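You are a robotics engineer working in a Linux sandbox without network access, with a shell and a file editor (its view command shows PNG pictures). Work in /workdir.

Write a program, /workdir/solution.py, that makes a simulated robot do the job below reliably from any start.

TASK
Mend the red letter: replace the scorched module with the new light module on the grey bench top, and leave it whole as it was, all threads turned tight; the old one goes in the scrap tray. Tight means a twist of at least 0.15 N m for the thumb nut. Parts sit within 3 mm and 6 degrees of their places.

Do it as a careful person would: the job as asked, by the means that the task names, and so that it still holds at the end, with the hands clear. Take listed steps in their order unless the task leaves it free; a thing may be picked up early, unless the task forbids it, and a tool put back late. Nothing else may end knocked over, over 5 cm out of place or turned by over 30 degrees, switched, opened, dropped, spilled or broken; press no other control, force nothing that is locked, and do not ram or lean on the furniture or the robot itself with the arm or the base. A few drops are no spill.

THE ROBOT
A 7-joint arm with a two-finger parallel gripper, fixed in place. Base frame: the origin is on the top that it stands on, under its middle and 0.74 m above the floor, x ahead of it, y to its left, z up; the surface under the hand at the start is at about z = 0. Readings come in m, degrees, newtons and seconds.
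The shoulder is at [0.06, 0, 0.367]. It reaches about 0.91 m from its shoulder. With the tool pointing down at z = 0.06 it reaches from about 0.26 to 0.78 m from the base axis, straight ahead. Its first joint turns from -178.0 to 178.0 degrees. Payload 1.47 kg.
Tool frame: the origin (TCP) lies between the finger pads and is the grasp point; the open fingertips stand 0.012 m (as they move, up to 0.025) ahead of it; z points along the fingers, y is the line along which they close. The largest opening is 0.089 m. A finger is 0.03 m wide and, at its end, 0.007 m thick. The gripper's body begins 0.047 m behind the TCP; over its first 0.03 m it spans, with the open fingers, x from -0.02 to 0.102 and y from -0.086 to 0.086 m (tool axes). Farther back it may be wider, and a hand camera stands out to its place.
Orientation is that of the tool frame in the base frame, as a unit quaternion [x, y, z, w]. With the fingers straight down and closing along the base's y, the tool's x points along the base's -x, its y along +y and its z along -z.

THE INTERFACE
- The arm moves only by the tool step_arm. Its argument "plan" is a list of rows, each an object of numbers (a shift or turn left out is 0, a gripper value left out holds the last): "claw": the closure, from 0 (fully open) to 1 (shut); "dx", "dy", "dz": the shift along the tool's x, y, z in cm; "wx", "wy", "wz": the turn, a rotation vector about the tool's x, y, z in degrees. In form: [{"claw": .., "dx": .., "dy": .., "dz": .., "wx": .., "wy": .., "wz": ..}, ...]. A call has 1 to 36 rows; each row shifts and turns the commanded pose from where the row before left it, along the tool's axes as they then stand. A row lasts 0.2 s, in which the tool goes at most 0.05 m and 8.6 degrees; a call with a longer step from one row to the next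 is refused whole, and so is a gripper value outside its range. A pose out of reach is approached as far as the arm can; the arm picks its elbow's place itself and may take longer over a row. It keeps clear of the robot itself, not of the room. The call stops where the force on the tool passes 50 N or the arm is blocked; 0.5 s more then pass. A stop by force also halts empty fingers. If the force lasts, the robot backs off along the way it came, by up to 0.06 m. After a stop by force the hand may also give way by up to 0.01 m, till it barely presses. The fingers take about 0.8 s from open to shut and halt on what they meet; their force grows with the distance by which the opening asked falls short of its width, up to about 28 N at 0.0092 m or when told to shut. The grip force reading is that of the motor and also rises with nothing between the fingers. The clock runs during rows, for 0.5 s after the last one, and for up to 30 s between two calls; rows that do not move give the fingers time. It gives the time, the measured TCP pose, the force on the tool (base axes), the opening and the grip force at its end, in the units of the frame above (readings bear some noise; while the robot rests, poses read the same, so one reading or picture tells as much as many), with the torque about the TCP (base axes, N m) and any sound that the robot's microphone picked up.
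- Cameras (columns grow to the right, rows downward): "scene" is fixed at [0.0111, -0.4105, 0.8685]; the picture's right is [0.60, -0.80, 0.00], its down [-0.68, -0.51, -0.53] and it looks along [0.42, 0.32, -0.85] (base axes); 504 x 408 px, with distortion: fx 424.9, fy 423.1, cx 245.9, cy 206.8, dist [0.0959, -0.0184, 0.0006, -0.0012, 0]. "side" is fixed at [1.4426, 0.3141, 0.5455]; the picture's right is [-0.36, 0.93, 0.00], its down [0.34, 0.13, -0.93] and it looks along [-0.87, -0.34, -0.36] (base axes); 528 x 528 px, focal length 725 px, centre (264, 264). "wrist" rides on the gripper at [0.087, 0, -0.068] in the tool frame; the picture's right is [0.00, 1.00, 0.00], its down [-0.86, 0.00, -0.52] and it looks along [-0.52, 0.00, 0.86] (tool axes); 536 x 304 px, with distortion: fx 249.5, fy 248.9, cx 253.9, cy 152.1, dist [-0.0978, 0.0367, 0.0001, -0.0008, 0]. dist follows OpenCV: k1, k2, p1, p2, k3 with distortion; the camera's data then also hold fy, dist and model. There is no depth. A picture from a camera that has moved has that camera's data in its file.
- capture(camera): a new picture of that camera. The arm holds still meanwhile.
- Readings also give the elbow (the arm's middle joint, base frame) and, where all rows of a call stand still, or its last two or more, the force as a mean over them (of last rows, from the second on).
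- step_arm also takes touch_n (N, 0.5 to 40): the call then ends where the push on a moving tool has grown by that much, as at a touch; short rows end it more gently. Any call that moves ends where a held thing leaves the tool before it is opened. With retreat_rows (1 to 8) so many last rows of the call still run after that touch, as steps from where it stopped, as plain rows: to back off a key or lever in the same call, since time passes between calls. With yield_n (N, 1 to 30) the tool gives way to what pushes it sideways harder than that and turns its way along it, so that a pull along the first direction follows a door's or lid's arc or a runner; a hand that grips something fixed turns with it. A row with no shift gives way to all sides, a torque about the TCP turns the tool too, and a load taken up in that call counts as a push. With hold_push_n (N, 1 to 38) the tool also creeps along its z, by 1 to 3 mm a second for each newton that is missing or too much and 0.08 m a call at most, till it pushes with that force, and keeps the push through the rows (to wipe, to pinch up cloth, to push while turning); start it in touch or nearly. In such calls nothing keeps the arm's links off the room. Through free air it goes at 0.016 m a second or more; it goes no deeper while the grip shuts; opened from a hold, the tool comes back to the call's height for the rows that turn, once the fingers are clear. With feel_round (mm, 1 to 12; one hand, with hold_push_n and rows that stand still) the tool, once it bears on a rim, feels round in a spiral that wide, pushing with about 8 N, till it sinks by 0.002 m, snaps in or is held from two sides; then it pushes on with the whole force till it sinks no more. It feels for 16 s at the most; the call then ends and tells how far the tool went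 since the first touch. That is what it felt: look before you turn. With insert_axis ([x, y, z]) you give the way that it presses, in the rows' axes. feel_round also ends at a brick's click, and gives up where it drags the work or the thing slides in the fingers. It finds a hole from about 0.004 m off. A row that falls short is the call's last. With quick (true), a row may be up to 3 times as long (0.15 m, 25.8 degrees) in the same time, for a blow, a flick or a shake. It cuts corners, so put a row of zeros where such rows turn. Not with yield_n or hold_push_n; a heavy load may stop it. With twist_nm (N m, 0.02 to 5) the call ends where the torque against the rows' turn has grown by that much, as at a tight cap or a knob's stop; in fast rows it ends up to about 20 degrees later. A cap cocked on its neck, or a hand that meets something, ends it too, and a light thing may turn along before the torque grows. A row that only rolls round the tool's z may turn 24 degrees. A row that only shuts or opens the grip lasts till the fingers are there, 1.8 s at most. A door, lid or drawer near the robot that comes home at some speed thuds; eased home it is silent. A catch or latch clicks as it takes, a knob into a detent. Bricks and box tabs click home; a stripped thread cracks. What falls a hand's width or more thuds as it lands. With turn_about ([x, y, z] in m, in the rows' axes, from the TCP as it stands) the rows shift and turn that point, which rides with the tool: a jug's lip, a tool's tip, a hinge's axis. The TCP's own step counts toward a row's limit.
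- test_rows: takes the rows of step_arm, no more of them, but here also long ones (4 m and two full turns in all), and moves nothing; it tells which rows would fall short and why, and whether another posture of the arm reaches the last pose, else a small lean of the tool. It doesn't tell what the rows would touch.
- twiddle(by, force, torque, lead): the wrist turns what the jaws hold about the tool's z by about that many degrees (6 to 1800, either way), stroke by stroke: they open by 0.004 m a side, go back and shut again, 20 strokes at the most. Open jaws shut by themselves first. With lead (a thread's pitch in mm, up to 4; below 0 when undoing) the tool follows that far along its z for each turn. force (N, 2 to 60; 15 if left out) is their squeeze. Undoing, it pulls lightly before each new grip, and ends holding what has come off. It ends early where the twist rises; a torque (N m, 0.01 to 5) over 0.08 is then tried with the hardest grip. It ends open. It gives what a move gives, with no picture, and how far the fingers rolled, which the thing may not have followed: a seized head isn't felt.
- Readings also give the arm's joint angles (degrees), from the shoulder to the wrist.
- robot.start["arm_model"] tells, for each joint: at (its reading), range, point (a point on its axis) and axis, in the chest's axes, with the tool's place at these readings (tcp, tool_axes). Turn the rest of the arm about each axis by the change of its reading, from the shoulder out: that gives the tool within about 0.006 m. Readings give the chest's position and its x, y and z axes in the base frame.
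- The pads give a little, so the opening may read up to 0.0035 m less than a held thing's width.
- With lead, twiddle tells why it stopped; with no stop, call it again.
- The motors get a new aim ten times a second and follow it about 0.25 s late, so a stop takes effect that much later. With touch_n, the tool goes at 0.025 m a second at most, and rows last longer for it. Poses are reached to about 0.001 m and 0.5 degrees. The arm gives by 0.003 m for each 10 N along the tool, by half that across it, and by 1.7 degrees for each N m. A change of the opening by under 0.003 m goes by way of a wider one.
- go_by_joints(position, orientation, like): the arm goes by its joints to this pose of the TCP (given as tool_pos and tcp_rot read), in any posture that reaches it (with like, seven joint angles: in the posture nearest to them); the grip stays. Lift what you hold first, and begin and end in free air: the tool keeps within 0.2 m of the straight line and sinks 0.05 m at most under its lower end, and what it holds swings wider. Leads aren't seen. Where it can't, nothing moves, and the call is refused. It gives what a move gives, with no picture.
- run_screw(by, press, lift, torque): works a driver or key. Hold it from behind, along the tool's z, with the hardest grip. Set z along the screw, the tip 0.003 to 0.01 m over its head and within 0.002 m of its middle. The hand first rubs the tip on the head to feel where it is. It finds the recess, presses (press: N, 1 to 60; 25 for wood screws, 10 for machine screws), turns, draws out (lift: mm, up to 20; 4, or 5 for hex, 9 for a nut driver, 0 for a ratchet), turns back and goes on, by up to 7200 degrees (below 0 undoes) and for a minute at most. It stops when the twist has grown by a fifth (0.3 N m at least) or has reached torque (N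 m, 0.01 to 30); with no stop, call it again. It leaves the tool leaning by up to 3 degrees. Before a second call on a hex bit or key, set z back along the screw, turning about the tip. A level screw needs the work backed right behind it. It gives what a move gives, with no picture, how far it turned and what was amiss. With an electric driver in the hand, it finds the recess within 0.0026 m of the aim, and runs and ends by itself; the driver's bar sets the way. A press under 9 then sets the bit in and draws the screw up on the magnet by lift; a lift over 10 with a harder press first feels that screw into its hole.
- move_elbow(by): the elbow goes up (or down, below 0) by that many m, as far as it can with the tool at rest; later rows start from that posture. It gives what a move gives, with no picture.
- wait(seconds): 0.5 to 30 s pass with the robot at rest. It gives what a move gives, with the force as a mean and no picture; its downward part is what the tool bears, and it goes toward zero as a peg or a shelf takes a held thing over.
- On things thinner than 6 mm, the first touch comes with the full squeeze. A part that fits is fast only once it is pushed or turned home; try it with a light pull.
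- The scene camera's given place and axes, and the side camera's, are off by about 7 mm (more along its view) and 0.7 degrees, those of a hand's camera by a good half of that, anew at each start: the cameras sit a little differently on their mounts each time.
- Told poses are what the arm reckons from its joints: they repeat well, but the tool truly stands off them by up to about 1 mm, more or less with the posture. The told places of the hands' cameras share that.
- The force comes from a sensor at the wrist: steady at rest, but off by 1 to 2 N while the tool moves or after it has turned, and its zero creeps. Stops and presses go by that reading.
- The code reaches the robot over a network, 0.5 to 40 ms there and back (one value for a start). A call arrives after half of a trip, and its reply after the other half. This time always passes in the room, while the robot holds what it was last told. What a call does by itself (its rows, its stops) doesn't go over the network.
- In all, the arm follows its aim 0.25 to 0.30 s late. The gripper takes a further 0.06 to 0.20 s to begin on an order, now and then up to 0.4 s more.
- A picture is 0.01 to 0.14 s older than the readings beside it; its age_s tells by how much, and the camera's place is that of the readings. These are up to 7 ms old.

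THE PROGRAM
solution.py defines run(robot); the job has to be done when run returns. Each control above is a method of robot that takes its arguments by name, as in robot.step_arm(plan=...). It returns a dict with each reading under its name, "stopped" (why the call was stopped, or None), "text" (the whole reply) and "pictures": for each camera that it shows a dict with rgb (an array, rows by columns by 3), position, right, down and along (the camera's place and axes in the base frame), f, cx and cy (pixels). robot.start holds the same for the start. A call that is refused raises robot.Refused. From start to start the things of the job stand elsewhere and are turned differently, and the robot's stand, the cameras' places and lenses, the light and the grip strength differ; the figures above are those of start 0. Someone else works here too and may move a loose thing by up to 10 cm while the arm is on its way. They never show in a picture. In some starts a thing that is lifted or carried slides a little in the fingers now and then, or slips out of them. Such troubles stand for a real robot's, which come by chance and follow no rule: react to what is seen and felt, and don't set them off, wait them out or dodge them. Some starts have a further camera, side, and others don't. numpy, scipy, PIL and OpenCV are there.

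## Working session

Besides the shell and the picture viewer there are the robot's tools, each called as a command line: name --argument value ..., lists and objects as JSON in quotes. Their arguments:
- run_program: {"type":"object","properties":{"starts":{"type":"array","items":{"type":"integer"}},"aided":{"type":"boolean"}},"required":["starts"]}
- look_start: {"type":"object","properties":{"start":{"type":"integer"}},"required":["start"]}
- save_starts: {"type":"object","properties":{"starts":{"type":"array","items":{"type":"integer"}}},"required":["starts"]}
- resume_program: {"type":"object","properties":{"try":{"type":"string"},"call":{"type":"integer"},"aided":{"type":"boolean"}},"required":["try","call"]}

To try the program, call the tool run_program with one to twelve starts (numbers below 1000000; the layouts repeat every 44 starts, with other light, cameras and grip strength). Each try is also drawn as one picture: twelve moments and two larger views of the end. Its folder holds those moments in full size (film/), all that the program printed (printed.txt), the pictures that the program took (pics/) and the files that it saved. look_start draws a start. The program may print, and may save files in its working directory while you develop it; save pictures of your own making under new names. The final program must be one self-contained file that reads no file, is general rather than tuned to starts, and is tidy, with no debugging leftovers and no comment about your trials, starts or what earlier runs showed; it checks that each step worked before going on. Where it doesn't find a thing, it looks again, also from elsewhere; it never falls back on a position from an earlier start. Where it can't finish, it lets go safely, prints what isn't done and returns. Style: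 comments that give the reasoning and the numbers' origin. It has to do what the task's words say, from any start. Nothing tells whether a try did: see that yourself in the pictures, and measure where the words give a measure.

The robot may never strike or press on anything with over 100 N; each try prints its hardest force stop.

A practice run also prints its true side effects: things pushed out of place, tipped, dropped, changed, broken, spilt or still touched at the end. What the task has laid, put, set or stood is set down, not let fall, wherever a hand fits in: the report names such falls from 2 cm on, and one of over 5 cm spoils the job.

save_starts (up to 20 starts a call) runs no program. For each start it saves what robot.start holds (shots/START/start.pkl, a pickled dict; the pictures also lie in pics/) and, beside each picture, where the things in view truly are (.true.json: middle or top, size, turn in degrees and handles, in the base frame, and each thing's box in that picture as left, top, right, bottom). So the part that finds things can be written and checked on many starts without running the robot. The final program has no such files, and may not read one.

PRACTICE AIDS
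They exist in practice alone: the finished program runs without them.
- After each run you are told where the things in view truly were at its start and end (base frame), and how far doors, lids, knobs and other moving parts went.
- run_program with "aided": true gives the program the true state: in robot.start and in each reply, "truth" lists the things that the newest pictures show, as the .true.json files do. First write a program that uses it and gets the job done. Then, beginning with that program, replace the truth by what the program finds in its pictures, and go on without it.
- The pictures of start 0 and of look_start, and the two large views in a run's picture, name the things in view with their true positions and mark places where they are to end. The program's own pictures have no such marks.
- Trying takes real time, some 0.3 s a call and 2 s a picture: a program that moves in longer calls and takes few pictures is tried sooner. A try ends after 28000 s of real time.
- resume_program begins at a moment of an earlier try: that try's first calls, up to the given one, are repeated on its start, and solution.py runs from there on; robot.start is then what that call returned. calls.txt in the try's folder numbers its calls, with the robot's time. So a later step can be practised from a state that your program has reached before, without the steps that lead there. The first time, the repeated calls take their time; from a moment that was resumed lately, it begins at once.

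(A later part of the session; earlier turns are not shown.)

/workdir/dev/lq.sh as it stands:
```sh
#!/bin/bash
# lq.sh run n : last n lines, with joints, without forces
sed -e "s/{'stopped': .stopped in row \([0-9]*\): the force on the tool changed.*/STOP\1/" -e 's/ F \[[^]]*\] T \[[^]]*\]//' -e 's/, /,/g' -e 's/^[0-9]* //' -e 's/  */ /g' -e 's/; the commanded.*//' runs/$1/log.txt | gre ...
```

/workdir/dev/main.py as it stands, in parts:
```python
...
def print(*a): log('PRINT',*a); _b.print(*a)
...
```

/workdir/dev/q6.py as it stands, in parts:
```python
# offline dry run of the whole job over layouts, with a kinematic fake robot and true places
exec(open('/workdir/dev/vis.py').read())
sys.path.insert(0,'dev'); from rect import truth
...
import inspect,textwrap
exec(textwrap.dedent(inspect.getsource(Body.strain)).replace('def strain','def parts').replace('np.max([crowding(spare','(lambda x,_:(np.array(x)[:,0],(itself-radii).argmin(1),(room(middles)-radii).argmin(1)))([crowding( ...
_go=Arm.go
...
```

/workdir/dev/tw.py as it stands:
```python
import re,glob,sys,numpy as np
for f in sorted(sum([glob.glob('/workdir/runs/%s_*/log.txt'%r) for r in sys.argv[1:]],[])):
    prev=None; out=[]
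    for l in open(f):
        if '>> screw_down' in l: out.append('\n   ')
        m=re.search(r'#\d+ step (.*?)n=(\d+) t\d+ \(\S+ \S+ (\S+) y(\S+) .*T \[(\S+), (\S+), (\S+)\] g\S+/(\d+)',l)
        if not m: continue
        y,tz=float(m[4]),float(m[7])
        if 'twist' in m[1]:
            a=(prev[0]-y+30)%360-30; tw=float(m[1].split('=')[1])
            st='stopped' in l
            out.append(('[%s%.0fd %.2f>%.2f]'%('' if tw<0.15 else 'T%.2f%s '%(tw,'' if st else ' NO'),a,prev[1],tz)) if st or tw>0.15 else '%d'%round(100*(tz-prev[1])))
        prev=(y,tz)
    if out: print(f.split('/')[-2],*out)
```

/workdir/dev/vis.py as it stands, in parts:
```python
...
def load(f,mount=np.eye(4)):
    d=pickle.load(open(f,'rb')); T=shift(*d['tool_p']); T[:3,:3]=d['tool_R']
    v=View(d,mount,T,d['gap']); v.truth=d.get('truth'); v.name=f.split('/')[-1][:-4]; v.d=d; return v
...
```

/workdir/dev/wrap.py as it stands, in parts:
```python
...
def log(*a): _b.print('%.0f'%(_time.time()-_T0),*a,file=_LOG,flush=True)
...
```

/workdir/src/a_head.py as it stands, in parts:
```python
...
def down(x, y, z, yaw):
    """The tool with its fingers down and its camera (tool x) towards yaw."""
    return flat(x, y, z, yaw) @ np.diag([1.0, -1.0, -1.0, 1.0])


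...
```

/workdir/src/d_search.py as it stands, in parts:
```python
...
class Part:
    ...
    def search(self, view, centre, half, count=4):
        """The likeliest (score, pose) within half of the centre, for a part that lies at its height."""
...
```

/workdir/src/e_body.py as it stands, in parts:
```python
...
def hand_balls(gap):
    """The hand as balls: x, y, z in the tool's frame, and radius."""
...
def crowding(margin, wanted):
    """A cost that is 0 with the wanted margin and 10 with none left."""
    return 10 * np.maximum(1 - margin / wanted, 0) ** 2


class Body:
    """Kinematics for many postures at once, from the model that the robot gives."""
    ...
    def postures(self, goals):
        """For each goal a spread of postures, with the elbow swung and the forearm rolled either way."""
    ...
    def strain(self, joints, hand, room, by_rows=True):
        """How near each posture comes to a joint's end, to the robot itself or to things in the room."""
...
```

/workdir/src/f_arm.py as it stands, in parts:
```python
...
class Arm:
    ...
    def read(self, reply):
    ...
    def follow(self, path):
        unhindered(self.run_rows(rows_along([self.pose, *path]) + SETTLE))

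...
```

run_program --starts '[72,113,124,41,66,131,135,139,143,148,152,157]' --aided true

```text
start 72: the program ran to its end; ended at 1150 s after 631 calls; force stops 0; side effects: none; picture: runs/025_start72/film.png
truly, at the start (base frame, m): light module middle [0.014, -0.212, 0.008], turned -85.0 degrees; letter shell middle [0.256, -0.115, 0.03], turned 180.0 degrees; thumb nut middle [0.304, -0.197, 0.057], turned 180.0 degrees; thumb nut middle [0.202, -0.041, 0.057], turned 180.0 degrees; scrap tray top [0.629, -0.023, 0.004], turned 171.0 degrees; leaflet middle [0.226, -0.361, 0.133], turned 178.0 degrees; letter plaque middle [0.257, -0.115, 0.03], turned 180.0 degrees
truly, at the end (base frame, m): light module middle [0.299, -0.098, 0.021], turned -90.0 degrees; letter shell middle [0.251, -0.116, 0.03], turned -180.0 degrees; thumb nut middle [0.3, -0.197, 0.057], turned 66.0 degrees; thumb nut middle [0.45, -0.114, 0.007], turned 26.0 degrees; scorched module middle [0.63, -0.024, 0.012], turned -69.0 degrees; scrap tray top [0.629, -0.023, 0.004], turned 171.0 degrees; letter plaque middle [0.253, -0.115, 0.03], turned -180.0 degrees; scrap tray middle [0.629, -0.023, 0.013], turned 171.0 degrees; leaflet middle [0.226, -0.361, 0.133], turned 178.0 degrees
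DROP 5 light module [-0.01 -0.21  0.06]
DROP 9 thumb nut [ 0.18 -0.14  0.08]
Stopped, because the arm has no room for the move. Not done: screw the second thumb nut tight; check the finished letter.

start 113: the program ran to its end; ended at 941 s after 531 calls; force stops 0; side effects: none; picture: runs/025_start113/film.png
truly, at the start (base frame, m): light module middle [0.045, -0.212, 0.008], turned -71.0 degrees; letter shell middle [0.206, -0.265, 0.03], turned 180.0 degrees; thumb nut middle [0.254, -0.347, 0.057], turned 180.0 degrees; thumb nut middle [0.152, -0.191, 0.057], turned 180.0 degrees; scrap tray top [0.43, -0.32, 0.004], turned 163.0 degrees; leaflet middle [0.19, -0.527, 0.133], turned -177.0 degrees; letter plaque middle [0.207, -0.265, 0.03], turned 180.0 degrees; scrap tray middle [0.43, -0.32, 0.013], turned 163.0 degrees
truly, at the end (base frame, m): light module middle [0.251, -0.245, 0.021], turned -90.0 degrees; letter shell middle [0.204, -0.264, 0.03], turned -180.0 degrees; thumb nut middle [0.251, -0.345, 0.057], turned 72.0 degrees; thumb nut middle [0.149, -0.189, 0.057], turned 23.0 degrees; scorched module middle [0.429, -0.321, 0.012], turned -107.0 degrees; scrap tray top [0.43, -0.32, 0.004], turned 163.0 degrees; letter plaque middle [0.205, -0.263, 0.03], turned 180.0 degrees; leaflet middle [0.19, -0.527, 0.133], turned -177.0 degrees; scrap tray middle [0.43, -0.32, 0.013], turned 163.0 degrees
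The letter is mended.

start 124: the program ran to its end; ended at 1155 s after 615 calls; force stops 0; side effects: none; picture: runs/025_start124/film.png
truly, at the start (base frame, m): light module middle [0.282, -0.011, 0.008], turned -147.0 degrees; letter shell middle [0.474, 0.029, 0.03], turned -135.0 degrees; thumb nut middle [0.566, 0.005, 0.057], turned -135.0 degrees; thumb nut middle [0.384, 0.043, 0.057], turned -135.0 degrees; scrap tray top [0.645, 0.157, 0.004], turned -110.0 degrees; scrap tray middle [0.645, 0.157, 0.013], turned -110.0 degrees; letter plaque middle [0.476, 0.03, 0.03], turned -135.0 degrees
truly, at the end (base frame, m): light module middle [0.498, 0.075, 0.021], turned -46.0 degrees; letter shell middle [0.477, 0.029, 0.03], turned -136.0 degrees; thumb nut middle [0.568, 0.004, 0.057], turned 117.0 degrees; thumb nut middle [0.386, 0.044, 0.057], turned -23.0 degrees; scorched module middle [0.648, 0.157, 0.012], turned -65.0 degrees; scrap tray top [0.645, 0.157, 0.004], turned -110.0 degrees; letter plaque middle [0.477, 0.03, 0.03], turned -136.0 degrees; scrap tray middle [0.645, 0.157, 0.013], turned -110.0 degrees; leaflet middle [0.705, -0.105, 0.133], turned -137.0 degrees
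DROP 8 thumb nut [ 0.5  -0.03  0.08]
The letter is mended.

start 41: the program ran to its end; ended at 815 s after 441 calls; force stops 0; side effects: none; picture: runs/025_start41/film.png
truly, at the start (base frame, m): light module middle [0.091, -0.326, 0.008], turned 86.0 degrees; letter shell middle [0.256, -0.315, 0.03], turned 180.0 degrees; thumb nut middle [0.304, -0.397, 0.057], turned 180.0 degrees; thumb nut middle [0.202, -0.241, 0.057], turned 180.0 degrees; scrap tray top [0.482, -0.367, 0.004], turned 167.0 degrees; scrap tray middle [0.482, -0.367, 0.013], turned 167.0 degrees; letter plaque middle [0.257, -0.315, 0.03], turned 180.0 degrees
truly, at the end (base frame, m): light module middle [0.305, -0.294, 0.021], turned 91.0 degrees; letter shell middle [0.257, -0.311, 0.03], turned -180.0 degrees; thumb nut middle [0.306, -0.393, 0.057], turned -168.0 degrees; thumb nut middle [0.202, -0.238, 0.057], turned 63.0 degrees; scorched module middle [0.482, -0.367, 0.012], turned -44.0 degrees; scrap tray top [0.482, -0.367, 0.004], turned 167.0 degrees; letter plaque middle [0.258, -0.312, 0.03], turned -180.0 degrees; leaflet middle [0.291, -0.576, 0.133], turned 179.0 degrees; scrap tray middle [0.482, -0.367, 0.013], turned 167.0 degrees
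The letter is mended.

start 66: the program ran to its end; ended at 1127 s after 614 calls; force stops 0; side effects: none; picture: runs/025_start66/film.png
truly, at the start (base frame, m): light module middle [0.089, -0.243, 0.008], turned -24.0 degrees; letter shell middle [0.256, -0.165, 0.03], turned -180.0 degrees; thumb nut middle [0.304, -0.247, 0.057], turned 180.0 degrees; thumb nut middle [0.202, -0.091, 0.057], turned 180.0 degrees; scrap tray top [0.508, -0.138, 0.004], turned -173.0 degrees; scrap tray middle [0.508, -0.138, 0.013], turned -173.0 degrees; letter plaque middle [0.258, -0.165, 0.03], turned -180.0 degrees
truly, at the end (base frame, m): light module middle [0.305, -0.149, 0.021], turned -91.0 degrees; letter shell middle [0.258, -0.167, 0.03], turned 179.0 degrees; thumb nut middle [0.304, -0.25, 0.057], turned 120.0 degrees; thumb nut middle [0.204, -0.092, 0.057], turned -104.0 degrees; scorched module middle [0.507, -0.139, 0.012], turned -143.0 degrees; scrap tray top [0.508, -0.138, 0.004], turned -173.0 degrees; letter plaque middle [0.259, -0.167, 0.03], turned 179.0 degrees; leaflet middle [0.235, -0.425, 0.133], turned -179.0 degrees; scrap tray middle [0.508, -0.138, 0.013], turned -173.0 degrees
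DROP 5 light module [ 0.15 -0.22  0.11]
DROP 8 thumb nut [ 0.23 -0.26  0.06]
The letter is mended.

start 131: the program ran to its end; ended at 1060 s after 595 calls; force stops 0; side effects: none; picture: runs/025_start131/film.png
truly, at the start (base frame, m): light module middle [0.042, -0.153, 0.008], turned -179.0 degrees; letter shell middle [0.206, -0.265, 0.03], turned 180.0 degrees; thumb nut middle [0.254, -0.347, 0.057], turned 180.0 degrees; thumb nut middle [0.152, -0.191, 0.057], turned 180.0 degrees; scrap tray top [0.495, -0.298, 0.004], turned 144.0 degrees; letter plaque middle [0.207, -0.265, 0.03], turned 180.0 degrees; leaflet middle [0.251, -0.512, 0.133], turned 177.0 degrees; scrap tray middle [0.495, -0.298, 0.013], turned 144.0 degrees
truly, at the end (base frame, m): light module middle [0.252, -0.302, 0.021], turned -90.0 degrees; light module middle [0.249, -0.191, 0.021], turned 180.0 degrees; light module middle [0.194, -0.191, 0.021], turned 180.0 degrees; reflector plate middle [0.205, -0.265, 0.026], turned -180.0 degrees; letter shell middle [0.204, -0.265, 0.03], turned 180.0 degrees; thumb nut middle [0.252, -0.347, 0.057], turned 18.0 degrees; thumb nut middle [0.151, -0.19, 0.057], turned -22.0 degrees; scorched module middle [0.495, -0.297, 0.012], turned 174.0 degrees; scrap tray top [0.495, -0.298, 0.004], turned 144.0 degrees; letter plaque middle [0.206, -0.265, 0.03], turned 180.0 degrees; leaflet middle [0.251, -0.512, 0.133], turned 177.0 degrees; scrap tray middle [0.495, -0.298, 0.013], turned 144.0 degrees
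DROP 5 light module [ 0.03 -0.33  0.1 ]
DROP 8 thumb nut [ 0.18 -0.32  0.08]
Stopped, because a thumb nut isn't seen on its stud. Not done: check the finished letter.

start 135: the program ran to its end; ended at 779 s after 431 calls; force stops 0; side effects: none; picture: runs/025_start135/film.png
truly, at the start (base frame, m): light module middle [0.011, -0.341, 0.008], turned -80.0 degrees; letter shell middle [0.256, -0.265, 0.03], turned -180.0 degrees; thumb nut middle [0.304, -0.347, 0.057], turned 180.0 degrees; thumb nut middle [0.202, -0.191, 0.057], turned 180.0 degrees; scrap tray top [0.548, -0.281, 0.004], turned 145.0 degrees; letter plaque middle [0.258, -0.265, 0.03], turned -180.0 degrees; leaflet middle [0.369, -0.523, 0.133], turned 177.0 degrees
truly, at the end (base frame, m): light module middle [0.306, -0.247, 0.021], turned -90.0 degrees; letter shell middle [0.259, -0.265, 0.03], turned 180.0 degrees; thumb nut middle [0.306, -0.347, 0.057], turned 72.0 degrees; thumb nut middle [0.204, -0.191, 0.057], turned 133.0 degrees; scorched module middle [0.549, -0.28, 0.012], turned -125.0 degrees; scrap tray top [0.548, -0.281, 0.004], turned 145.0 degrees; letter plaque middle [0.259, -0.265, 0.03], turned -180.0 degrees; leaflet middle [0.369, -0.523, 0.133], turned 177.0 degrees; scrap tray middle [0.548, -0.281, 0.013], turned 145.0 degrees
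DROP 5 light module [ 0.13 -0.34  0.1 ]
The letter is mended.

start 139: the program ran to its end; ended at 1037 s after 536 calls; force stops 0; side effects: none; picture: runs/025_start139/film.png
truly, at the start (base frame, m): light module middle [0.21, 0.091, 0.008], turned -32.0 degrees; letter shell middle [0.315, 0.356, 0.03], turned -90.0 degrees; thumb nut middle [0.397, 0.404, 0.057], turned -90.0 degrees; thumb nut middle [0.241, 0.302, 0.057], turned -90.0 degrees; scrap tray top [0.137, 0.648, 0.004], turned -60.0 degrees; letter plaque middle [0.315, 0.358, 0.03], turned -90.0 degrees; scrap tray middle [0.137, 0.648, 0.013], turned -60.0 degrees
truly, at the end (base frame, m): light module middle [0.296, 0.401, 0.021], turned 0.0 degrees; letter shell middle [0.315, 0.354, 0.03], turned -90.0 degrees; thumb nut middle [0.396, 0.401, 0.057], turned -66.0 degrees; thumb nut middle [0.24, 0.3, 0.057], turned 167.0 degrees; scorched module middle [0.137, 0.649, 0.012], turned -61.0 degrees; scrap tray top [0.137, 0.648, 0.004], turned -60.0 degrees; letter plaque middle [0.314, 0.355, 0.03], turned -90.0 degrees; leaflet middle [0.585, 0.283, 0.133], turned -92.0 degrees; scrap tray middle [0.137, 0.648, 0.013], turned -60.0 degrees
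DROP 0 thumb nut [0.38 0.33 0.08]
DROP 8 thumb nut [0.4  0.4  0.08]
The letter is mended.

start 143: the program ran to its end; ended at 890 s after 474 calls; force stops 0; side effects: none; picture: runs/025_start143/film.png
truly, at the start (base frame, m): light module middle [0.058, -0.167, 0.008], turned -7.0 degrees; letter shell middle [0.306, -0.165, 0.03], turned 180.0 degrees; thumb nut middle [0.354, -0.247, 0.057], turned 180.0 degrees; thumb nut middle [0.252, -0.091, 0.057], turned 180.0 degrees; scrap tray top [0.619, -0.055, 0.004], turned -177.0 degrees; scrap tray middle [0.619, -0.055, 0.013], turned -177.0 degrees; letter plaque middle [0.307, -0.165, 0.03], turned 180.0 degrees
truly, at the end (base frame, m): light module middle [0.355, -0.149, 0.021], turned -90.0 degrees; letter shell middle [0.307, -0.168, 0.03], turned -180.0 degrees; thumb nut middle [0.355, -0.249, 0.057], turned 72.0 degrees; thumb nut middle [0.253, -0.093, 0.057], turned 106.0 degrees; scorched module middle [0.618, -0.058, 0.012], turned -86.0 degrees; scrap tray top [0.619, -0.055, 0.004], turned -177.0 degrees; letter plaque middle [0.308, -0.167, 0.03], turned 180.0 degrees; leaflet middle [0.274, -0.425, 0.133], turned 174.0 degrees; scrap tray middle [0.619, -0.055, 0.013], turned -177.0 degrees
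DROP 5 light module [ 0.06 -0.19  0.06]
The letter is mended.

start 148: the program ran to its end; ended at 921 s after 502 calls; force stops 0; side effects: none; picture: runs/025_start148/film.png
truly, at the start (base frame, m): light module middle [0.142, -0.29, 0.008], turned 37.0 degrees; letter shell middle [0.306, -0.265, 0.03], turned 180.0 degrees; thumb nut middle [0.354, -0.347, 0.057], turned 180.0 degrees; thumb nut middle [0.252, -0.191, 0.057], turned 180.0 degrees; scrap tray top [0.654, -0.119, 0.004], turned -143.0 degrees; scrap tray middle [0.654, -0.119, 0.013], turned -143.0 degrees; letter plaque middle [0.307, -0.265, 0.03], turned 180.0 degrees
truly, at the end (base frame, m): light module middle [0.355, -0.304, 0.021], turned -90.0 degrees; light module middle [0.355, -0.248, 0.021], turned 90.0 degrees; light module middle [0.35, -0.192, 0.021], turned -180.0 degrees; light module middle [0.296, -0.193, 0.021], turned -180.0 degrees; reflector plate middle [0.306, -0.267, 0.026], turned -180.0 degrees; letter shell middle [0.306, -0.267, 0.03], turned -180.0 degrees; thumb nut middle [0.355, -0.348, 0.057], turned 58.0 degrees; thumb nut middle [0.253, -0.193, 0.057], turned -17.0 degrees; scorched module middle [0.652, -0.12, 0.012], turned 68.0 degrees; scrap tray top [0.654, -0.119, 0.004], turned -143.0 degrees; letter plaque middle [0.309, -0.267, 0.03], turned -180.0 degrees; leaflet middle [0.393, -0.522, 0.133], turned 177.0 degrees; scrap tray middle [0.654, -0.119, 0.013], turned -143.0 degrees
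DROP 5 light module [ 0.35 -0.25  0.09]
The letter is mended.

start 152: the program ran to its end; ended at 1020 s after 549 calls; force stops 0; side effects: none; picture: runs/025_start152/film.png
truly, at the start (base frame, m): light module middle [0.257, 0.187, 0.008], turned -54.0 degrees; letter shell middle [0.315, 0.356, 0.03], turned -90.0 degrees; thumb nut middle [0.397, 0.404, 0.057], turned -90.0 degrees; thumb nut middle [0.241, 0.302, 0.057], turned -90.0 degrees; scrap tray top [0.3, 0.623, 0.004], turned -85.0 degrees; letter plaque middle [0.315, 0.358, 0.03], turned -90.0 degrees; scrap tray middle [0.3, 0.623, 0.013], turned -85.0 degrees
truly, at the end (base frame, m): light module middle [0.296, 0.4, 0.021], turned 0.0 degrees; letter shell middle [0.314, 0.352, 0.03], turned -90.0 degrees; thumb nut middle [0.396, 0.4, 0.057], turned 160.0 degrees; thumb nut middle [0.24, 0.298, 0.057], turned 172.0 degrees; scorched module middle [0.302, 0.624, 0.012], turned 155.0 degrees; scrap tray top [0.3, 0.623, 0.004], turned -85.0 degrees; letter plaque middle [0.314, 0.354, 0.03], turned -90.0 degrees; leaflet middle [0.592, 0.347, 0.133], turned -91.0 degrees; scrap tray middle [0.3, 0.623, 0.013], turned -85.0 degrees
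DROP 4 scorched module [0.3  0.4  0.08]
DROP 9 thumb nut [0.34 0.29 0.08]
The letter is mended.

start 157: the program ran to its end; ended at 978 s after 546 calls; force stops 0; side effects: none; picture: runs/025_start157/film.png
truly, at the start (base frame, m): light module middle [0.045, -0.212, 0.008], turned -71.0 degrees; letter shell middle [0.206, -0.265, 0.03], turned 180.0 degrees; thumb nut middle [0.254, -0.347, 0.057], turned 180.0 degrees; thumb nut middle [0.152, -0.191, 0.057], turned 180.0 degrees; scrap tray top [0.43, -0.32, 0.004], turned 163.0 degrees; leaflet middle [0.19, -0.527, 0.133], turned -177.0 degrees; letter plaque middle [0.207, -0.265, 0.03], turned 180.0 degrees; scrap tray middle [0.43, -0.32, 0.013], turned 163.0 degrees
truly, at the end (base frame, m): light module middle [0.253, -0.243, 0.021], turned -90.0 degrees; letter shell middle [0.206, -0.262, 0.03], turned -180.0 degrees; thumb nut middle [0.253, -0.344, 0.057], turned 72.0 degrees; thumb nut middle [0.151, -0.187, 0.057], turned -22.0 degrees; scorched module middle [0.428, -0.322, 0.012], turned -136.0 degrees; scrap tray top [0.43, -0.32, 0.004], turned 163.0 degrees; letter plaque middle [0.207, -0.261, 0.03], turned 180.0 degrees; leaflet middle [0.19, -0.527, 0.133], turned -177.0 degrees; scrap tray middle [0.43, -0.32, 0.013], turned 163.0 degrees
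DROP 9 thumb nut [ 0.14 -0.28  0.06]
Stopped, because a thumb nut isn't seen on its stud. Not done: check the finished letter.
```

```bash
cd /workdir; dev/lq.sh 025_start72 42 | cut -c1-200; echo; dev/lq.sh 025_start131 12; python dev/tw.py 025 | tail -40 | cut -c1-200
```

```text
 T thumb nut [0.3,-0.197,0.057] 66.0 0 [0.05,0.064]
 T thumb nut [0.186,-0.141,0.017] -88.0 0 [0.01,0.024]
>> fetch thumb nut(184.9 -141.5 10.0 y10.3 t0.0)
>> pick thumb nut(184.9 -141.5 10.0 y10.3 t0.0)
>> grasp thumb nut(184.9 -141.5 10.0 y10.3 t0.0)
#608 step n=1 t1112 (137.5 -159.6 164.3 y-158.9 t0.3) g37.2/0 q [56,15,-130,158,-159,-33,-114] 
 plan_rows n12 cost 1.33 worst 0.91 opt 0 0.2s
#609 step n=28 t1118 (184.7 -141.7 77.7 y10.3 t0.3) g36.8/0 q [18,46,-80,168,-92,-45,24] 
#610 test_rows {'n': 2} {}
 confirm thumb nut (184.9 -141.5 10.0 y10.3 t0.0) -> (184.1 -141.2 10.0 y10.3 t0.0) share 0.94 
#612 step n=3 t1120 (184.0 -141.1 73.0 y10.4 t0.5) g36.8/0 q [16,46,-78,169,-89,-45,20] 
#613 step touch_n=4 n=9 t1122 (184.2 -141.1 37.6 y9.9 t0.3) g36.8/0 q [7,49,-64,169,-73,-45,11] 
>> shut_on
#614 step n=1 t1123 (184.2 -141.1 37.4 y9.9 t0.3) g22.8/28 q [7,49,-64,169,-73,-45,11] 
#615 step n=1 t1124 (184.2 -141.1 37.4 y9.9 t0.3) g22.8/28 q [7,49,-64,169,-73,-45,11] 
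#617 step n=10 t1126 (183.9 -141.1 77.8 y9.9 t0.3) g22.8/28 q [18,45,-81,169,-92,-44,24] 
>> bring letter(250.3 -114.7 -0.0 y179.8 t0.0)
#618 step n=4 t1128 (184.0 -141.1 105.0 y9.9 t0.3) g22.8/28 q [25,46,-91,168,-102,-47,32] 
 plan_rows n48 cost 13.21 worst 9.29 opt 20 0.4s
 plan_joints cost 13.96 worst 9.29 opt 20 h 0.17 [ 47. 51. -101. 114. -130. -82. 53.] 1.1s
 plan_joints cost 13.94 worst 9.29 opt 20 h 0.20 [ 42. 51. -99. 104. -130. -87. 56.] 1.1s
 plan_joints cost 13.94 worst 9.29 opt 20 h 0.22 [ 37. 54. -90. 104. -126. -82. 56.] 1.1s
 plan_joints cost 13.93 worst 9.29 opt 20 h 0.25 [ 32. 55. -89. 94. -125. -87. 59.] 1.2s
 plan_joints cost 13.94 worst 9.29 opt 20 h 0.27 [ 27. 59. -83. 91. -122. -83. 60.] 1.2s
>> give_up
>> put_aside thumb nut(184.6 -141.4 77.6 y10.3 t0.0)
>> set_down
>> bring
 plan_rows n72 cost 0.79 worst 0.01 opt 10 0.6s
#619 step n=20 t1139 (450.6 -114.2 66.2 y130.3 t0.1) g22.4/28 q [20,54,-53,113,-120,-48,-18] 
#620 test_rows {'n': 2} {}
 held thumb nut moved [ 0. -0.6 1.5] [-0. -0. -0.] share 0.94 (449.9 -113.9 37.3 y130.7 t0.4) true (449.0 -113.0 39.0 y26.0 t0.0)
#622 step n=3 t1140 (450.6 -115.0 59.6 y130.3 t0.1) g22.4/28 q [20,54,-52,112,-119,-47,-19] 
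#623 step touch_n=3 n=7 t1142 (451.4 -115.5 33.6 y130.3 t0.1) g22.4/27 q [17,57,-49,112,-116,-45,-21] 
#624 step touch_n=2 n=12 t1144 (451.4 -115.4 27.4 y130.3 t0.1) g22.4/28 q [17,57,-48,112,-116,-44,-21] STOP8
>> release
#625 step n=1 t1146 (451.4 -115.4 27.4 y130.3 t0.1) g36.4/0 q [17,57,-48,112,-116,-44,-21] 
#626 step n=5 t1147 (450.8 -114.7 67.3 y130.3 t0.1) g36.4/0 q [20,53,-53,112,-120,-48,-18] 
 confirm thumb nut (450.3 -114.6 0.1 y130.7 t0.3) -> (449.5 -114.1 0.1 y130.7 t0.3) share 0.69 
>> let_go
#628 step n=1 t1148 (450.8 -114.7 67.2 y130.3 t0.1) g50.4/0 q [20,53,-53,112,-120,-48,-18] 
#629 step n=6 t1150 (450.9 -115.5 125.0 y130.3 t0.1) g50.4/0 q [24,48,-59,112,-126,-53,-14] 

#590 step n=5 t1055 (151.3 -191.4 117.3 y106.3 t0.3) g36.7/0 q [9,43,-91,162,-109,-46,-72] 
 confirm letter (203.1 -263.8 -0.0 y-179.9 t0.0) -> (204.0 -265.2 -0.0 y179.8 t0.0) share 0.74 
 confirm thumb nut (150.3 -191.0 50.0 y179.8 t0.0) -> (150.5 -190.3 50.0 y179.8 t0.0) share 0.81 
>> check_letter
>> sight_letter
 plan_rows n24 cost 0.04 worst 0.00 opt 0 0.2s
#592 step n=6 t1057 (204.2 -264.3 169.9 y106.3 t0.3) g36.7/0 q [6,51,-90,140,-117,-61,-53] 
 confirm red shell (204.0 -263.6 10.0 y179.5 t0.0) -> (204.0 -264.7 10.0 y179.5 t0.0) share 1.00 
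>> give_up
>> let_go
#594 step n=1 t1059 (203.6 -265.2 170.0 y106.3 t0.4) g50.8/0 q [5,51,-89,140,-117,-61,-53] 
#595 step n=3 t1060 (203.6 -265.1 170.0 y106.3 t0.4) g50.8/0 q [5,51,-89,140,-117,-61,-53] 
025_start113 
    4 -2 -3 -6 -1 -3 -6 -6 -5 -2 -7 0 [98d 0.01>-0.02] [T0.18 26d 0.05>-0.16] 
    -3 -5 -4 -5 -4 -3 -3 -2 -3 -4 -6 -5 -2 -1 0 -5 1 -3 -3 -1 -3 -4 -7 1 -5 -3 -1 0 -4 -1 -2 -3 -3 -2 1 -3 [29d 0.01>0.00] [T0.23 9d -0.06>-0.10]
025_start124 
    -1 0 0 -5 -1 -5 1 -3 -4 -3 -4 -5 [99d 0.01>-0.05] [T0.18 24d 0.03>-0.19] 
    -1 -3 -5 -3 0 0 -4 -1 -3 -3 0 1 [96d 0.00>-0.11] [T0.18 18d 0.05>-0.11]
025_start131 
    -3 2 -5 -3 -4 -4 -5 -4 -7 -3 -3 -4 [147d 0.03>-0.11] [T0.18 21d 0.05>-0.14] 
    1 -3 0 -2 1 -4 -4 -3 0 -4 -3 0 0 0 -2 1 -1 -3 2 1 -1 0 -2 2 6 2 5 1 0 -4 2 1 -6 -3 -5 4 6 [10d -0.05>0.04] [T0.18 17d 0.05>0.10]
025_start135 
    -2 2 1 -2 1 0 -1 -4 -3 2 -3 -6 [99d 0.00>0.00] [T0.18 26d 0.04>-0.16] 
    2 -1 -4 -4 -2 -4 2 2 -1 0 -1 -2 [96d -0.01>-0.04] [T0.19 26d -0.01>-0.16]
025_start139 
    5 1 0 0 1 -1 0 -1 2 -2 3 3 [89d 0.02>-0.11] [T0.18 6d 0.05>-0.11] 
    3 5 4 5 5 4 0 4 1 1 6 2 [176d 0.00>0.00] [T0.18 16d 0.03>-0.06] 
    -1 1 1 4 3 7 4 4 1 7 6 4 [100d 0.02>-0.05] [T0.18 22d 0.04>-0.13]
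025_start143 
    0 0 -4 1 0 -4 -6 2 -7 2 4 -2 [98d 0.03>0.06] [T0.18 25d 0.04>-0.16] 
    10 -1 -6 -1 0 0 -2 -4 3 3 3 -2 [102d 0.02>-0.13] [T0.18 26d 0.01>-0.20]
025_start148 
    -2 -2 -3 -5 -6 -2 -1 -5 1 -2 -1 -2 [121d 0.01>-0.11] [T0.18 11d 0.01>-0.16] 
    0 -4 -4 -2 -3 -3 -6 -6 -1 -2 -7 -5 -3 -3 -4 -7 -7 -6 [68d 0.00>-0.07] [T0.18 24d 0.06>-0.09]
025_start152 
    3 -5 -2 -2 0 -1 -2 -4 -3 -1 -4 0 [97d 0.03>-0.04] [T0.18 29d 0.04>-0.20] 
    0 -1 -3 -2 -4 -3 -3 -2 1 -2 -3 -3 [99d 0.01>-0.03] [T0.18 16d 0.01>-0.14]
025_start157 
    1 -3 -2 -3 0 -4 -1 -3 -6 -1 -5 -2 [96d 0.03>-0.05] [T0.18 25d 0.03>-0.13] 
    1 3 -2 1 0 2 -2 0 -2 3 4 1 3 -2 3 2 -2 -2 2 0 0 2 2 1 -2 4 -2 1 1 2 -1 -2 1 -1 1 0 8 [7d 0.04>-0.09] [T0.18 14d 0.03>-0.17]
025_start41 
    2 -4 -5 -4 -3 -2 -5 -5 -3 -5 -6 -3 [136d 0.01>-0.02] [T0.18 16d 0.02>-0.13] 
    0 -5 1 -4 -1 -1 -1 -2 -3 -4 3 -3 [146d -0.01>-0.13] [T0.23 NO 45d -0.05>0.24]
025_start66 
    7 [122d 0.01>0.08] 5 [150d 0.03>0.09] 3 [138d 0.02>0.09] 1 [136d 0.02>0.12] 3 [138d 0.02>0.11] 5 [113d 0.02>0.07] 3 [105d 0.00>0.07] 3 [148d 0.02>0.12] 4 [83d -0.01>0.09] 4 [130d 0.02>0.07] [T0.18
    0 -2 -4 -3 -3 -2 0 -3 -4 -4 -3 -2 -2 -4 1 2 -3 0 -3 -2 1 -4 -3 -3 -2 -1 -2 0 -3 2 3 1 2 -2 -2 3 [34d 0.01>0.05] [T0.21 22d -0.03>-0.14]
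025_start72 
    -3 3 -3 -1 2 -1 -3 -4 -1 -5 0 -2 [137d 0.02>0.01] [T0.18 19d 0.04>-0.12]
```

```bash
cd /workdir && cat > dev/tw2.py <<'E'
import sys,re,glob
for d in sorted(glob.glob(f'/workdir/runs/{sys.argv[1]}_*')):
    L=[l for l in open(d+'/log.txt') if re.search(r'#\d+ step',l)]; out=[]
    P=lambda l:(float(re.search(r' y(-?[\d.]+) t',l)[1]),eval(re.search(r' T (\[.*?\])',l)[1])[2])
    for i,l in enumerate(L):
        m=re.search(r'twist_nm=([\d.]+)',l)
        if m and float(m[1])>0.17:
            y0=P(L[i-1])[0]; out.append(' '.join('%.0f:%.2f'%(-((P(x)[0]-y0+180)%360-180),P(x)[1]) for x in L[i-1:i+3]))
    print(d.split('/')[-1],' | '.join(out))
E
python dev/tw2.py 025; grep -n "twist_nm=0.18" -B1 -A2 runs/025_start152/log.txt | cut -c1-330 | head -5
```

```text
025_start113 -0:0.05 26:-0.16 37:0.35 38:0.01 | -0:-0.06 9:-0.10 21:0.11 21:0.00
025_start124 -0:0.03 24:-0.19 35:0.26 36:-0.01 | -0:0.05 18:-0.11 29:0.28 29:0.00
025_start131 -0:0.05 21:-0.14 33:0.28 33:0.00 | -0:0.05 17:0.10 28:0.28 29:0.00
025_start135 -0:0.04 26:-0.16 37:0.33 38:0.00 | -0:-0.01 26:-0.16 37:0.30 38:0.00
025_start139 -0:0.05 6:-0.11 14:0.01 14:-0.02 | -0:0.03 16:-0.06 27:0.32 27:0.01 | -0:0.04 22:-0.13 33:0.34 33:0.02
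025_start143 -0:0.04 25:-0.16 36:0.15 36:0.01 | -0:0.01 26:-0.20 38:0.15 38:0.00
025_start148 -0:0.01 11:-0.16 22:0.28 23:0.01 | -0:0.06 24:-0.09 35:0.27 36:-0.01
025_start152 -0:0.04 29:-0.20 40:0.25 40:0.00 | -0:0.01 16:-0.14 26:0.33 27:0.00
025_start157 -0:0.03 25:-0.13 36:0.34 37:0.00 | -0:0.03 14:-0.17 25:0.24 25:-0.01
025_start41 -0:0.02 16:-0.13 27:0.10 27:0.00 | -0:-0.05 45:0.24 57:0.22 57:0.00
025_start66 -0:0.00 45:0.06 -0:0.03 136:0.08 | -0:0.03 45:0.01 0:0.02 156:0.12 | -0:0.02 36:-0.05 47:0.30 48:0.04 | -0:-0.03 22:-0.14 34:0.32 34:0.00
025_start72 -0:0.04 19:-0.12 30:0.10 31:-0.02
860-1145 >> resists
861:1153 #454 step twist_nm=0.18 n=15 t843 (395.3 399.8 78.2 y151.6 t0.3) F [-0.2, -0.4, 0.3] T [0.02, 0.01, -0.2] g22.0/28 q [31, 36, 19, 116, -21, 32, -87] {'stopped': 'stopped in row 11: the torque grew by the amount asked; the commanded pose is now the measured on
862-1157 #455 step n=6 t845 (394.9 400.1 78.2 y140.7 t0.2) F [-0.1, -0.3, 0.9] T [-0.01, 0.12, 0.25] g22.4/28 q [33, 35, 17, 116, -19, 32, -78] 
863-1157 >> release letter(313.1 351.9 -0.0 y-90.1 t0.0)
--
```

```bash
cd /workdir && cat dev/vis.py | head -40; ls runs/025_start131/s_*.pkl | tail -2;  ls runs/025_start157/s_*.pkl | tail -2; python - <<'E'
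import pickle,numpy as np,cv2,glob
ims=[pickle.load(open(sorted(glob.glob(f'/workdir/runs/025_start{s}/s_*.pkl'))[-1],'rb'))['rgb'] for s in (131,157)]
cv2.imwrite('/tmp/a.png',cv2.resize(np.vstack(ims)[...,::-1],None,fx=1.8,fy=1.8))
E
```

```text
import pickle,glob,json,sys,time
PIXEL_ORIGIN=0.5
for f in sorted(glob.glob('/workdir/src/[a-y]_*.py')): exec(compile(open(f).read(),f,'exec'))
np.set_printoptions(precision=2,suppress=True,linewidth=170)
def load(f,mount=np.eye(4)):
    d=pickle.load(open(f,'rb')); T=shift(*d['tool_p']); T[:3,:3]=d['tool_R']
    v=View(d,mount,T,d['gap']); v.truth=d.get('truth'); v.name=f.split('/')[-1][:-4]; v.d=d; return v
def tp(v,name,k=0):
    t=[t for t in v.truth if t['name']==name and 'centre' in t][k]
    return flat(t['centre'][0],t['centre'][1],t['foot_top_z'][0],t['yaw'])
def ps(T): return '(%.1f %.1f %.1f yaw %.2f tilt %.2f)'%(*(T[:3,3]*1000),yaw_of(T),tilt_of(T))
def draw(v,items,sc=2,crop=None):
    im=cv2.resize(v.rgb.astype(np.uint8),None,fx=sc,fy=sc,interpolation=cv2.INTER_CUBIC); allp=[]
    for it in items:
        pts,sl,m=v.match(it[0],it[1],2,it[2] if len(it)>2 else ())
        if not len(pts): continue
        for p,e in zip((v.project(pts)+.5)*sc-.5,m):
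            cv2.circle(im,(int(round(p[0])),int(round(p[1]))),1,(0,255,0) if abs(e)<0.8 else (0,120,255),-1); allp.append(p)
    if crop and allp:
        c=np.mean(allp,0); im=cv2.getRectSubPix(im,(crop,crop),(float(int(c[0]))+.5,float(int(c[1]))+.5))
    cv2.putText(im,getattr(v,'name',''),(3,12),0,0.45,(255,255,0),1)
    return im
def mont(ims,cols,out='/workdir/dev/m.png'):
    h=max(i.shape[0] for i in ims); w=max(i.shape[1] for i in ims)
    ims=[cv2.copyMakeBorder(i,0,h-i.shape[0],0,w-i.shape[1],0) for i in ims]
    while len(ims)%cols: ims.append(ims[0]*0)
    cv2.imwrite(out,np.vstack([np.hstack(ims[k:k+cols]) for k in range(0,len(ims),cols)])[...,::-1])
runs/025_start131/s_0591.pkl
runs/025_start131/s_0593.pkl
runs/025_start157/s_0542.pkl
runs/025_start157/s_0544.pkl
```

View /tmp/a.png

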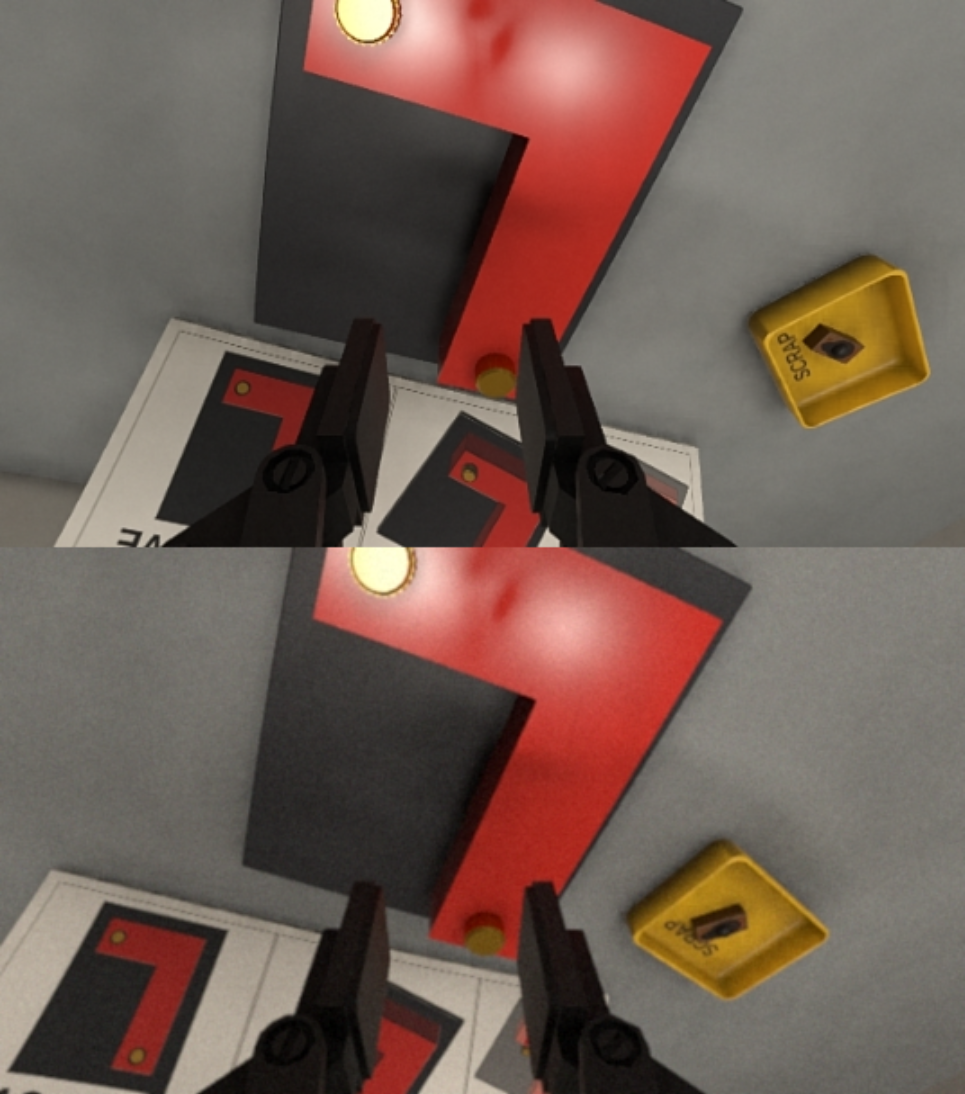

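```bash
cd /workdir && cat > /tmp/t2.py <<'E'
exec(open('/workdir/dev/vis.py').read())
import inspect,textwrap
exec(textwrap.dedent(inspect.getsource(Body.strain)).replace('def strain','def parts').replace('np.max([crowding(spare','(lambda x,_:(np.array(x)[:,0],(itself-radii).argmin(1),(itself-radii).min(1)*1e3))([crowding(spare'))
st=pickle.load(open('shots/28/start.pkl','rb')); b=Body(st); print(b.limits.T)
hand=hand_balls(0.0228); room=lambda p:1+0*p[...,0]
for x in (0.2,0.1965,0.192):
  for yaw in range(-45,61,15):
    T=down(x,-0.0405,0.08,yaw); q=b.postures([T])[0]; q,e=b.follow(q,np.repeat(T[None],len(q),0)); s=b.strain(q,hand,room)+100*(e>0.002); k=s.argmin()
    print(x,yaw,np.round(q[k]),*parts(b,q[k][None],hand,room))
E
python /tmp/t2.py
```

```text
[[-175. -116. -175.   -3. -175.  -95. -175.]
 [ 175.  118.  175.  181.  175.  178.  175.]]
0.2 -45 [ 53.  33. -90. 178. -92. -33. 102.] [0.04 0.13 1.74 0.   0.  ] [4] [11.66]
0.2 -30 [  33.    9.  -69.  170. -131.  -11.  125.] [0.   3.03 3.64 0.   0.  ] [13] [7.93]
0.2 -15 [  33.    9.  -69.  170. -131.  -11.  110.] [0.   3.02 5.07 0.   0.  ] [13] [5.76]
0.2 0 [  33.    9.  -69.  170. -131.  -11.   95.] [0.   3.02 3.2  0.   0.  ] [13] [8.69]
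0.2 15 [ 53.  33. -90. 178. -92. -33.  42.] [0.03 0.13 0.37 0.   0.  ] [13] [16.14]
0.2 30 [ 53.  33. -90. 178. -92. -33.  27.] [0.03 0.13 0.01 0.   0.  ] [5] [19.52]
0.2 45 [ 53.  33. -90. 178. -92. -33.  12.] [0.03 0.13 1.74 0.   0.  ] [5] [11.66]
0.2 60 [ 53.  33. -90. 178. -92. -33.  -3.] [0.03 0.13 5.08 0.   0.  ] [5] [5.74]
0.1965 -45 [ 53.  32. -90. 179. -92. -33. 100.] [1.07 0.18 3.4  0.   0.  ] [4] [8.34]
0.1965 -30 [  33.    8.  -70.  170. -132.  -10.  125.] [0.   3.25 6.02 0.   0.  ] [13] [4.48]
0.1965 -15 [  33.    8.  -70.  170. -132.  -10.  110.] [0.   3.25 7.74 0.   0.  ] [13] [2.41]
0.1965 0 [  33.    8.  -70.  170. -132.  -10.   95.] [0.   3.24 5.25 0.   0.  ] [13] [5.51]
0.1965 15 [ 53.  32. -90. 179. -92. -33.  40.] [1.03 0.18 1.18 0.   0.  ] [13] [13.13]
0.1965 30 [ 53.  32. -90. 179. -92. -33.  25.] [1.02 0.18 0.37 0.   0.  ] [5] [16.13]
0.1965 45 [ 53.  32. -90. 179. -92. -33.  10.] [1.01 0.18 3.4  0.   0.  ] [5] [8.34]
0.1965 60 [ 53.  32. -90. 179. -92. -33.  -5.] [1.   0.18 7.65 0.   0.  ] [5] [2.51]
0.192 -45 [ 53.  32. -91. 180. -91. -32.  98.] [4.47 0.27 6.3  0.   0.  ] [4] [4.13]
0.192 -30 [  33.    7.  -72.  171. -134.  -10.  126.] [0.   3.53 9.96 0.   0.  ] [13] [0.04]
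0.192 -15 [  33.    7.  -72.  171. -134.  -10.  111.] [ 0.    3.53 11.96  0.    0.  ] [13] [-1.88]
0.192 0 [  33.    7.  -72.  171. -134.  -10.   96.] [0.   3.53 8.6  0.   0.  ] [13] [1.46]
0.192 15 [  33.    7.  -72.  171. -134.  -10.   81.] [0.   3.53 2.86 0.   0.  ] [13] [9.31]
0.192 30 [  33.    7.  -72.  171. -134.  -10.   66.] [0.   3.53 1.68 0.   0.  ] [5] [11.81]
0.192 45 [ 53.  32. -91. 180. -91. -32.   8.] [4.34 0.26 6.3  0.   0.  ] [5] [4.13]
0.192 60 [ 53.  32. -91. 180. -91. -32.  -7.] [ 4.33  0.26 11.57  0.    0.  ] [5] [-1.51]
```

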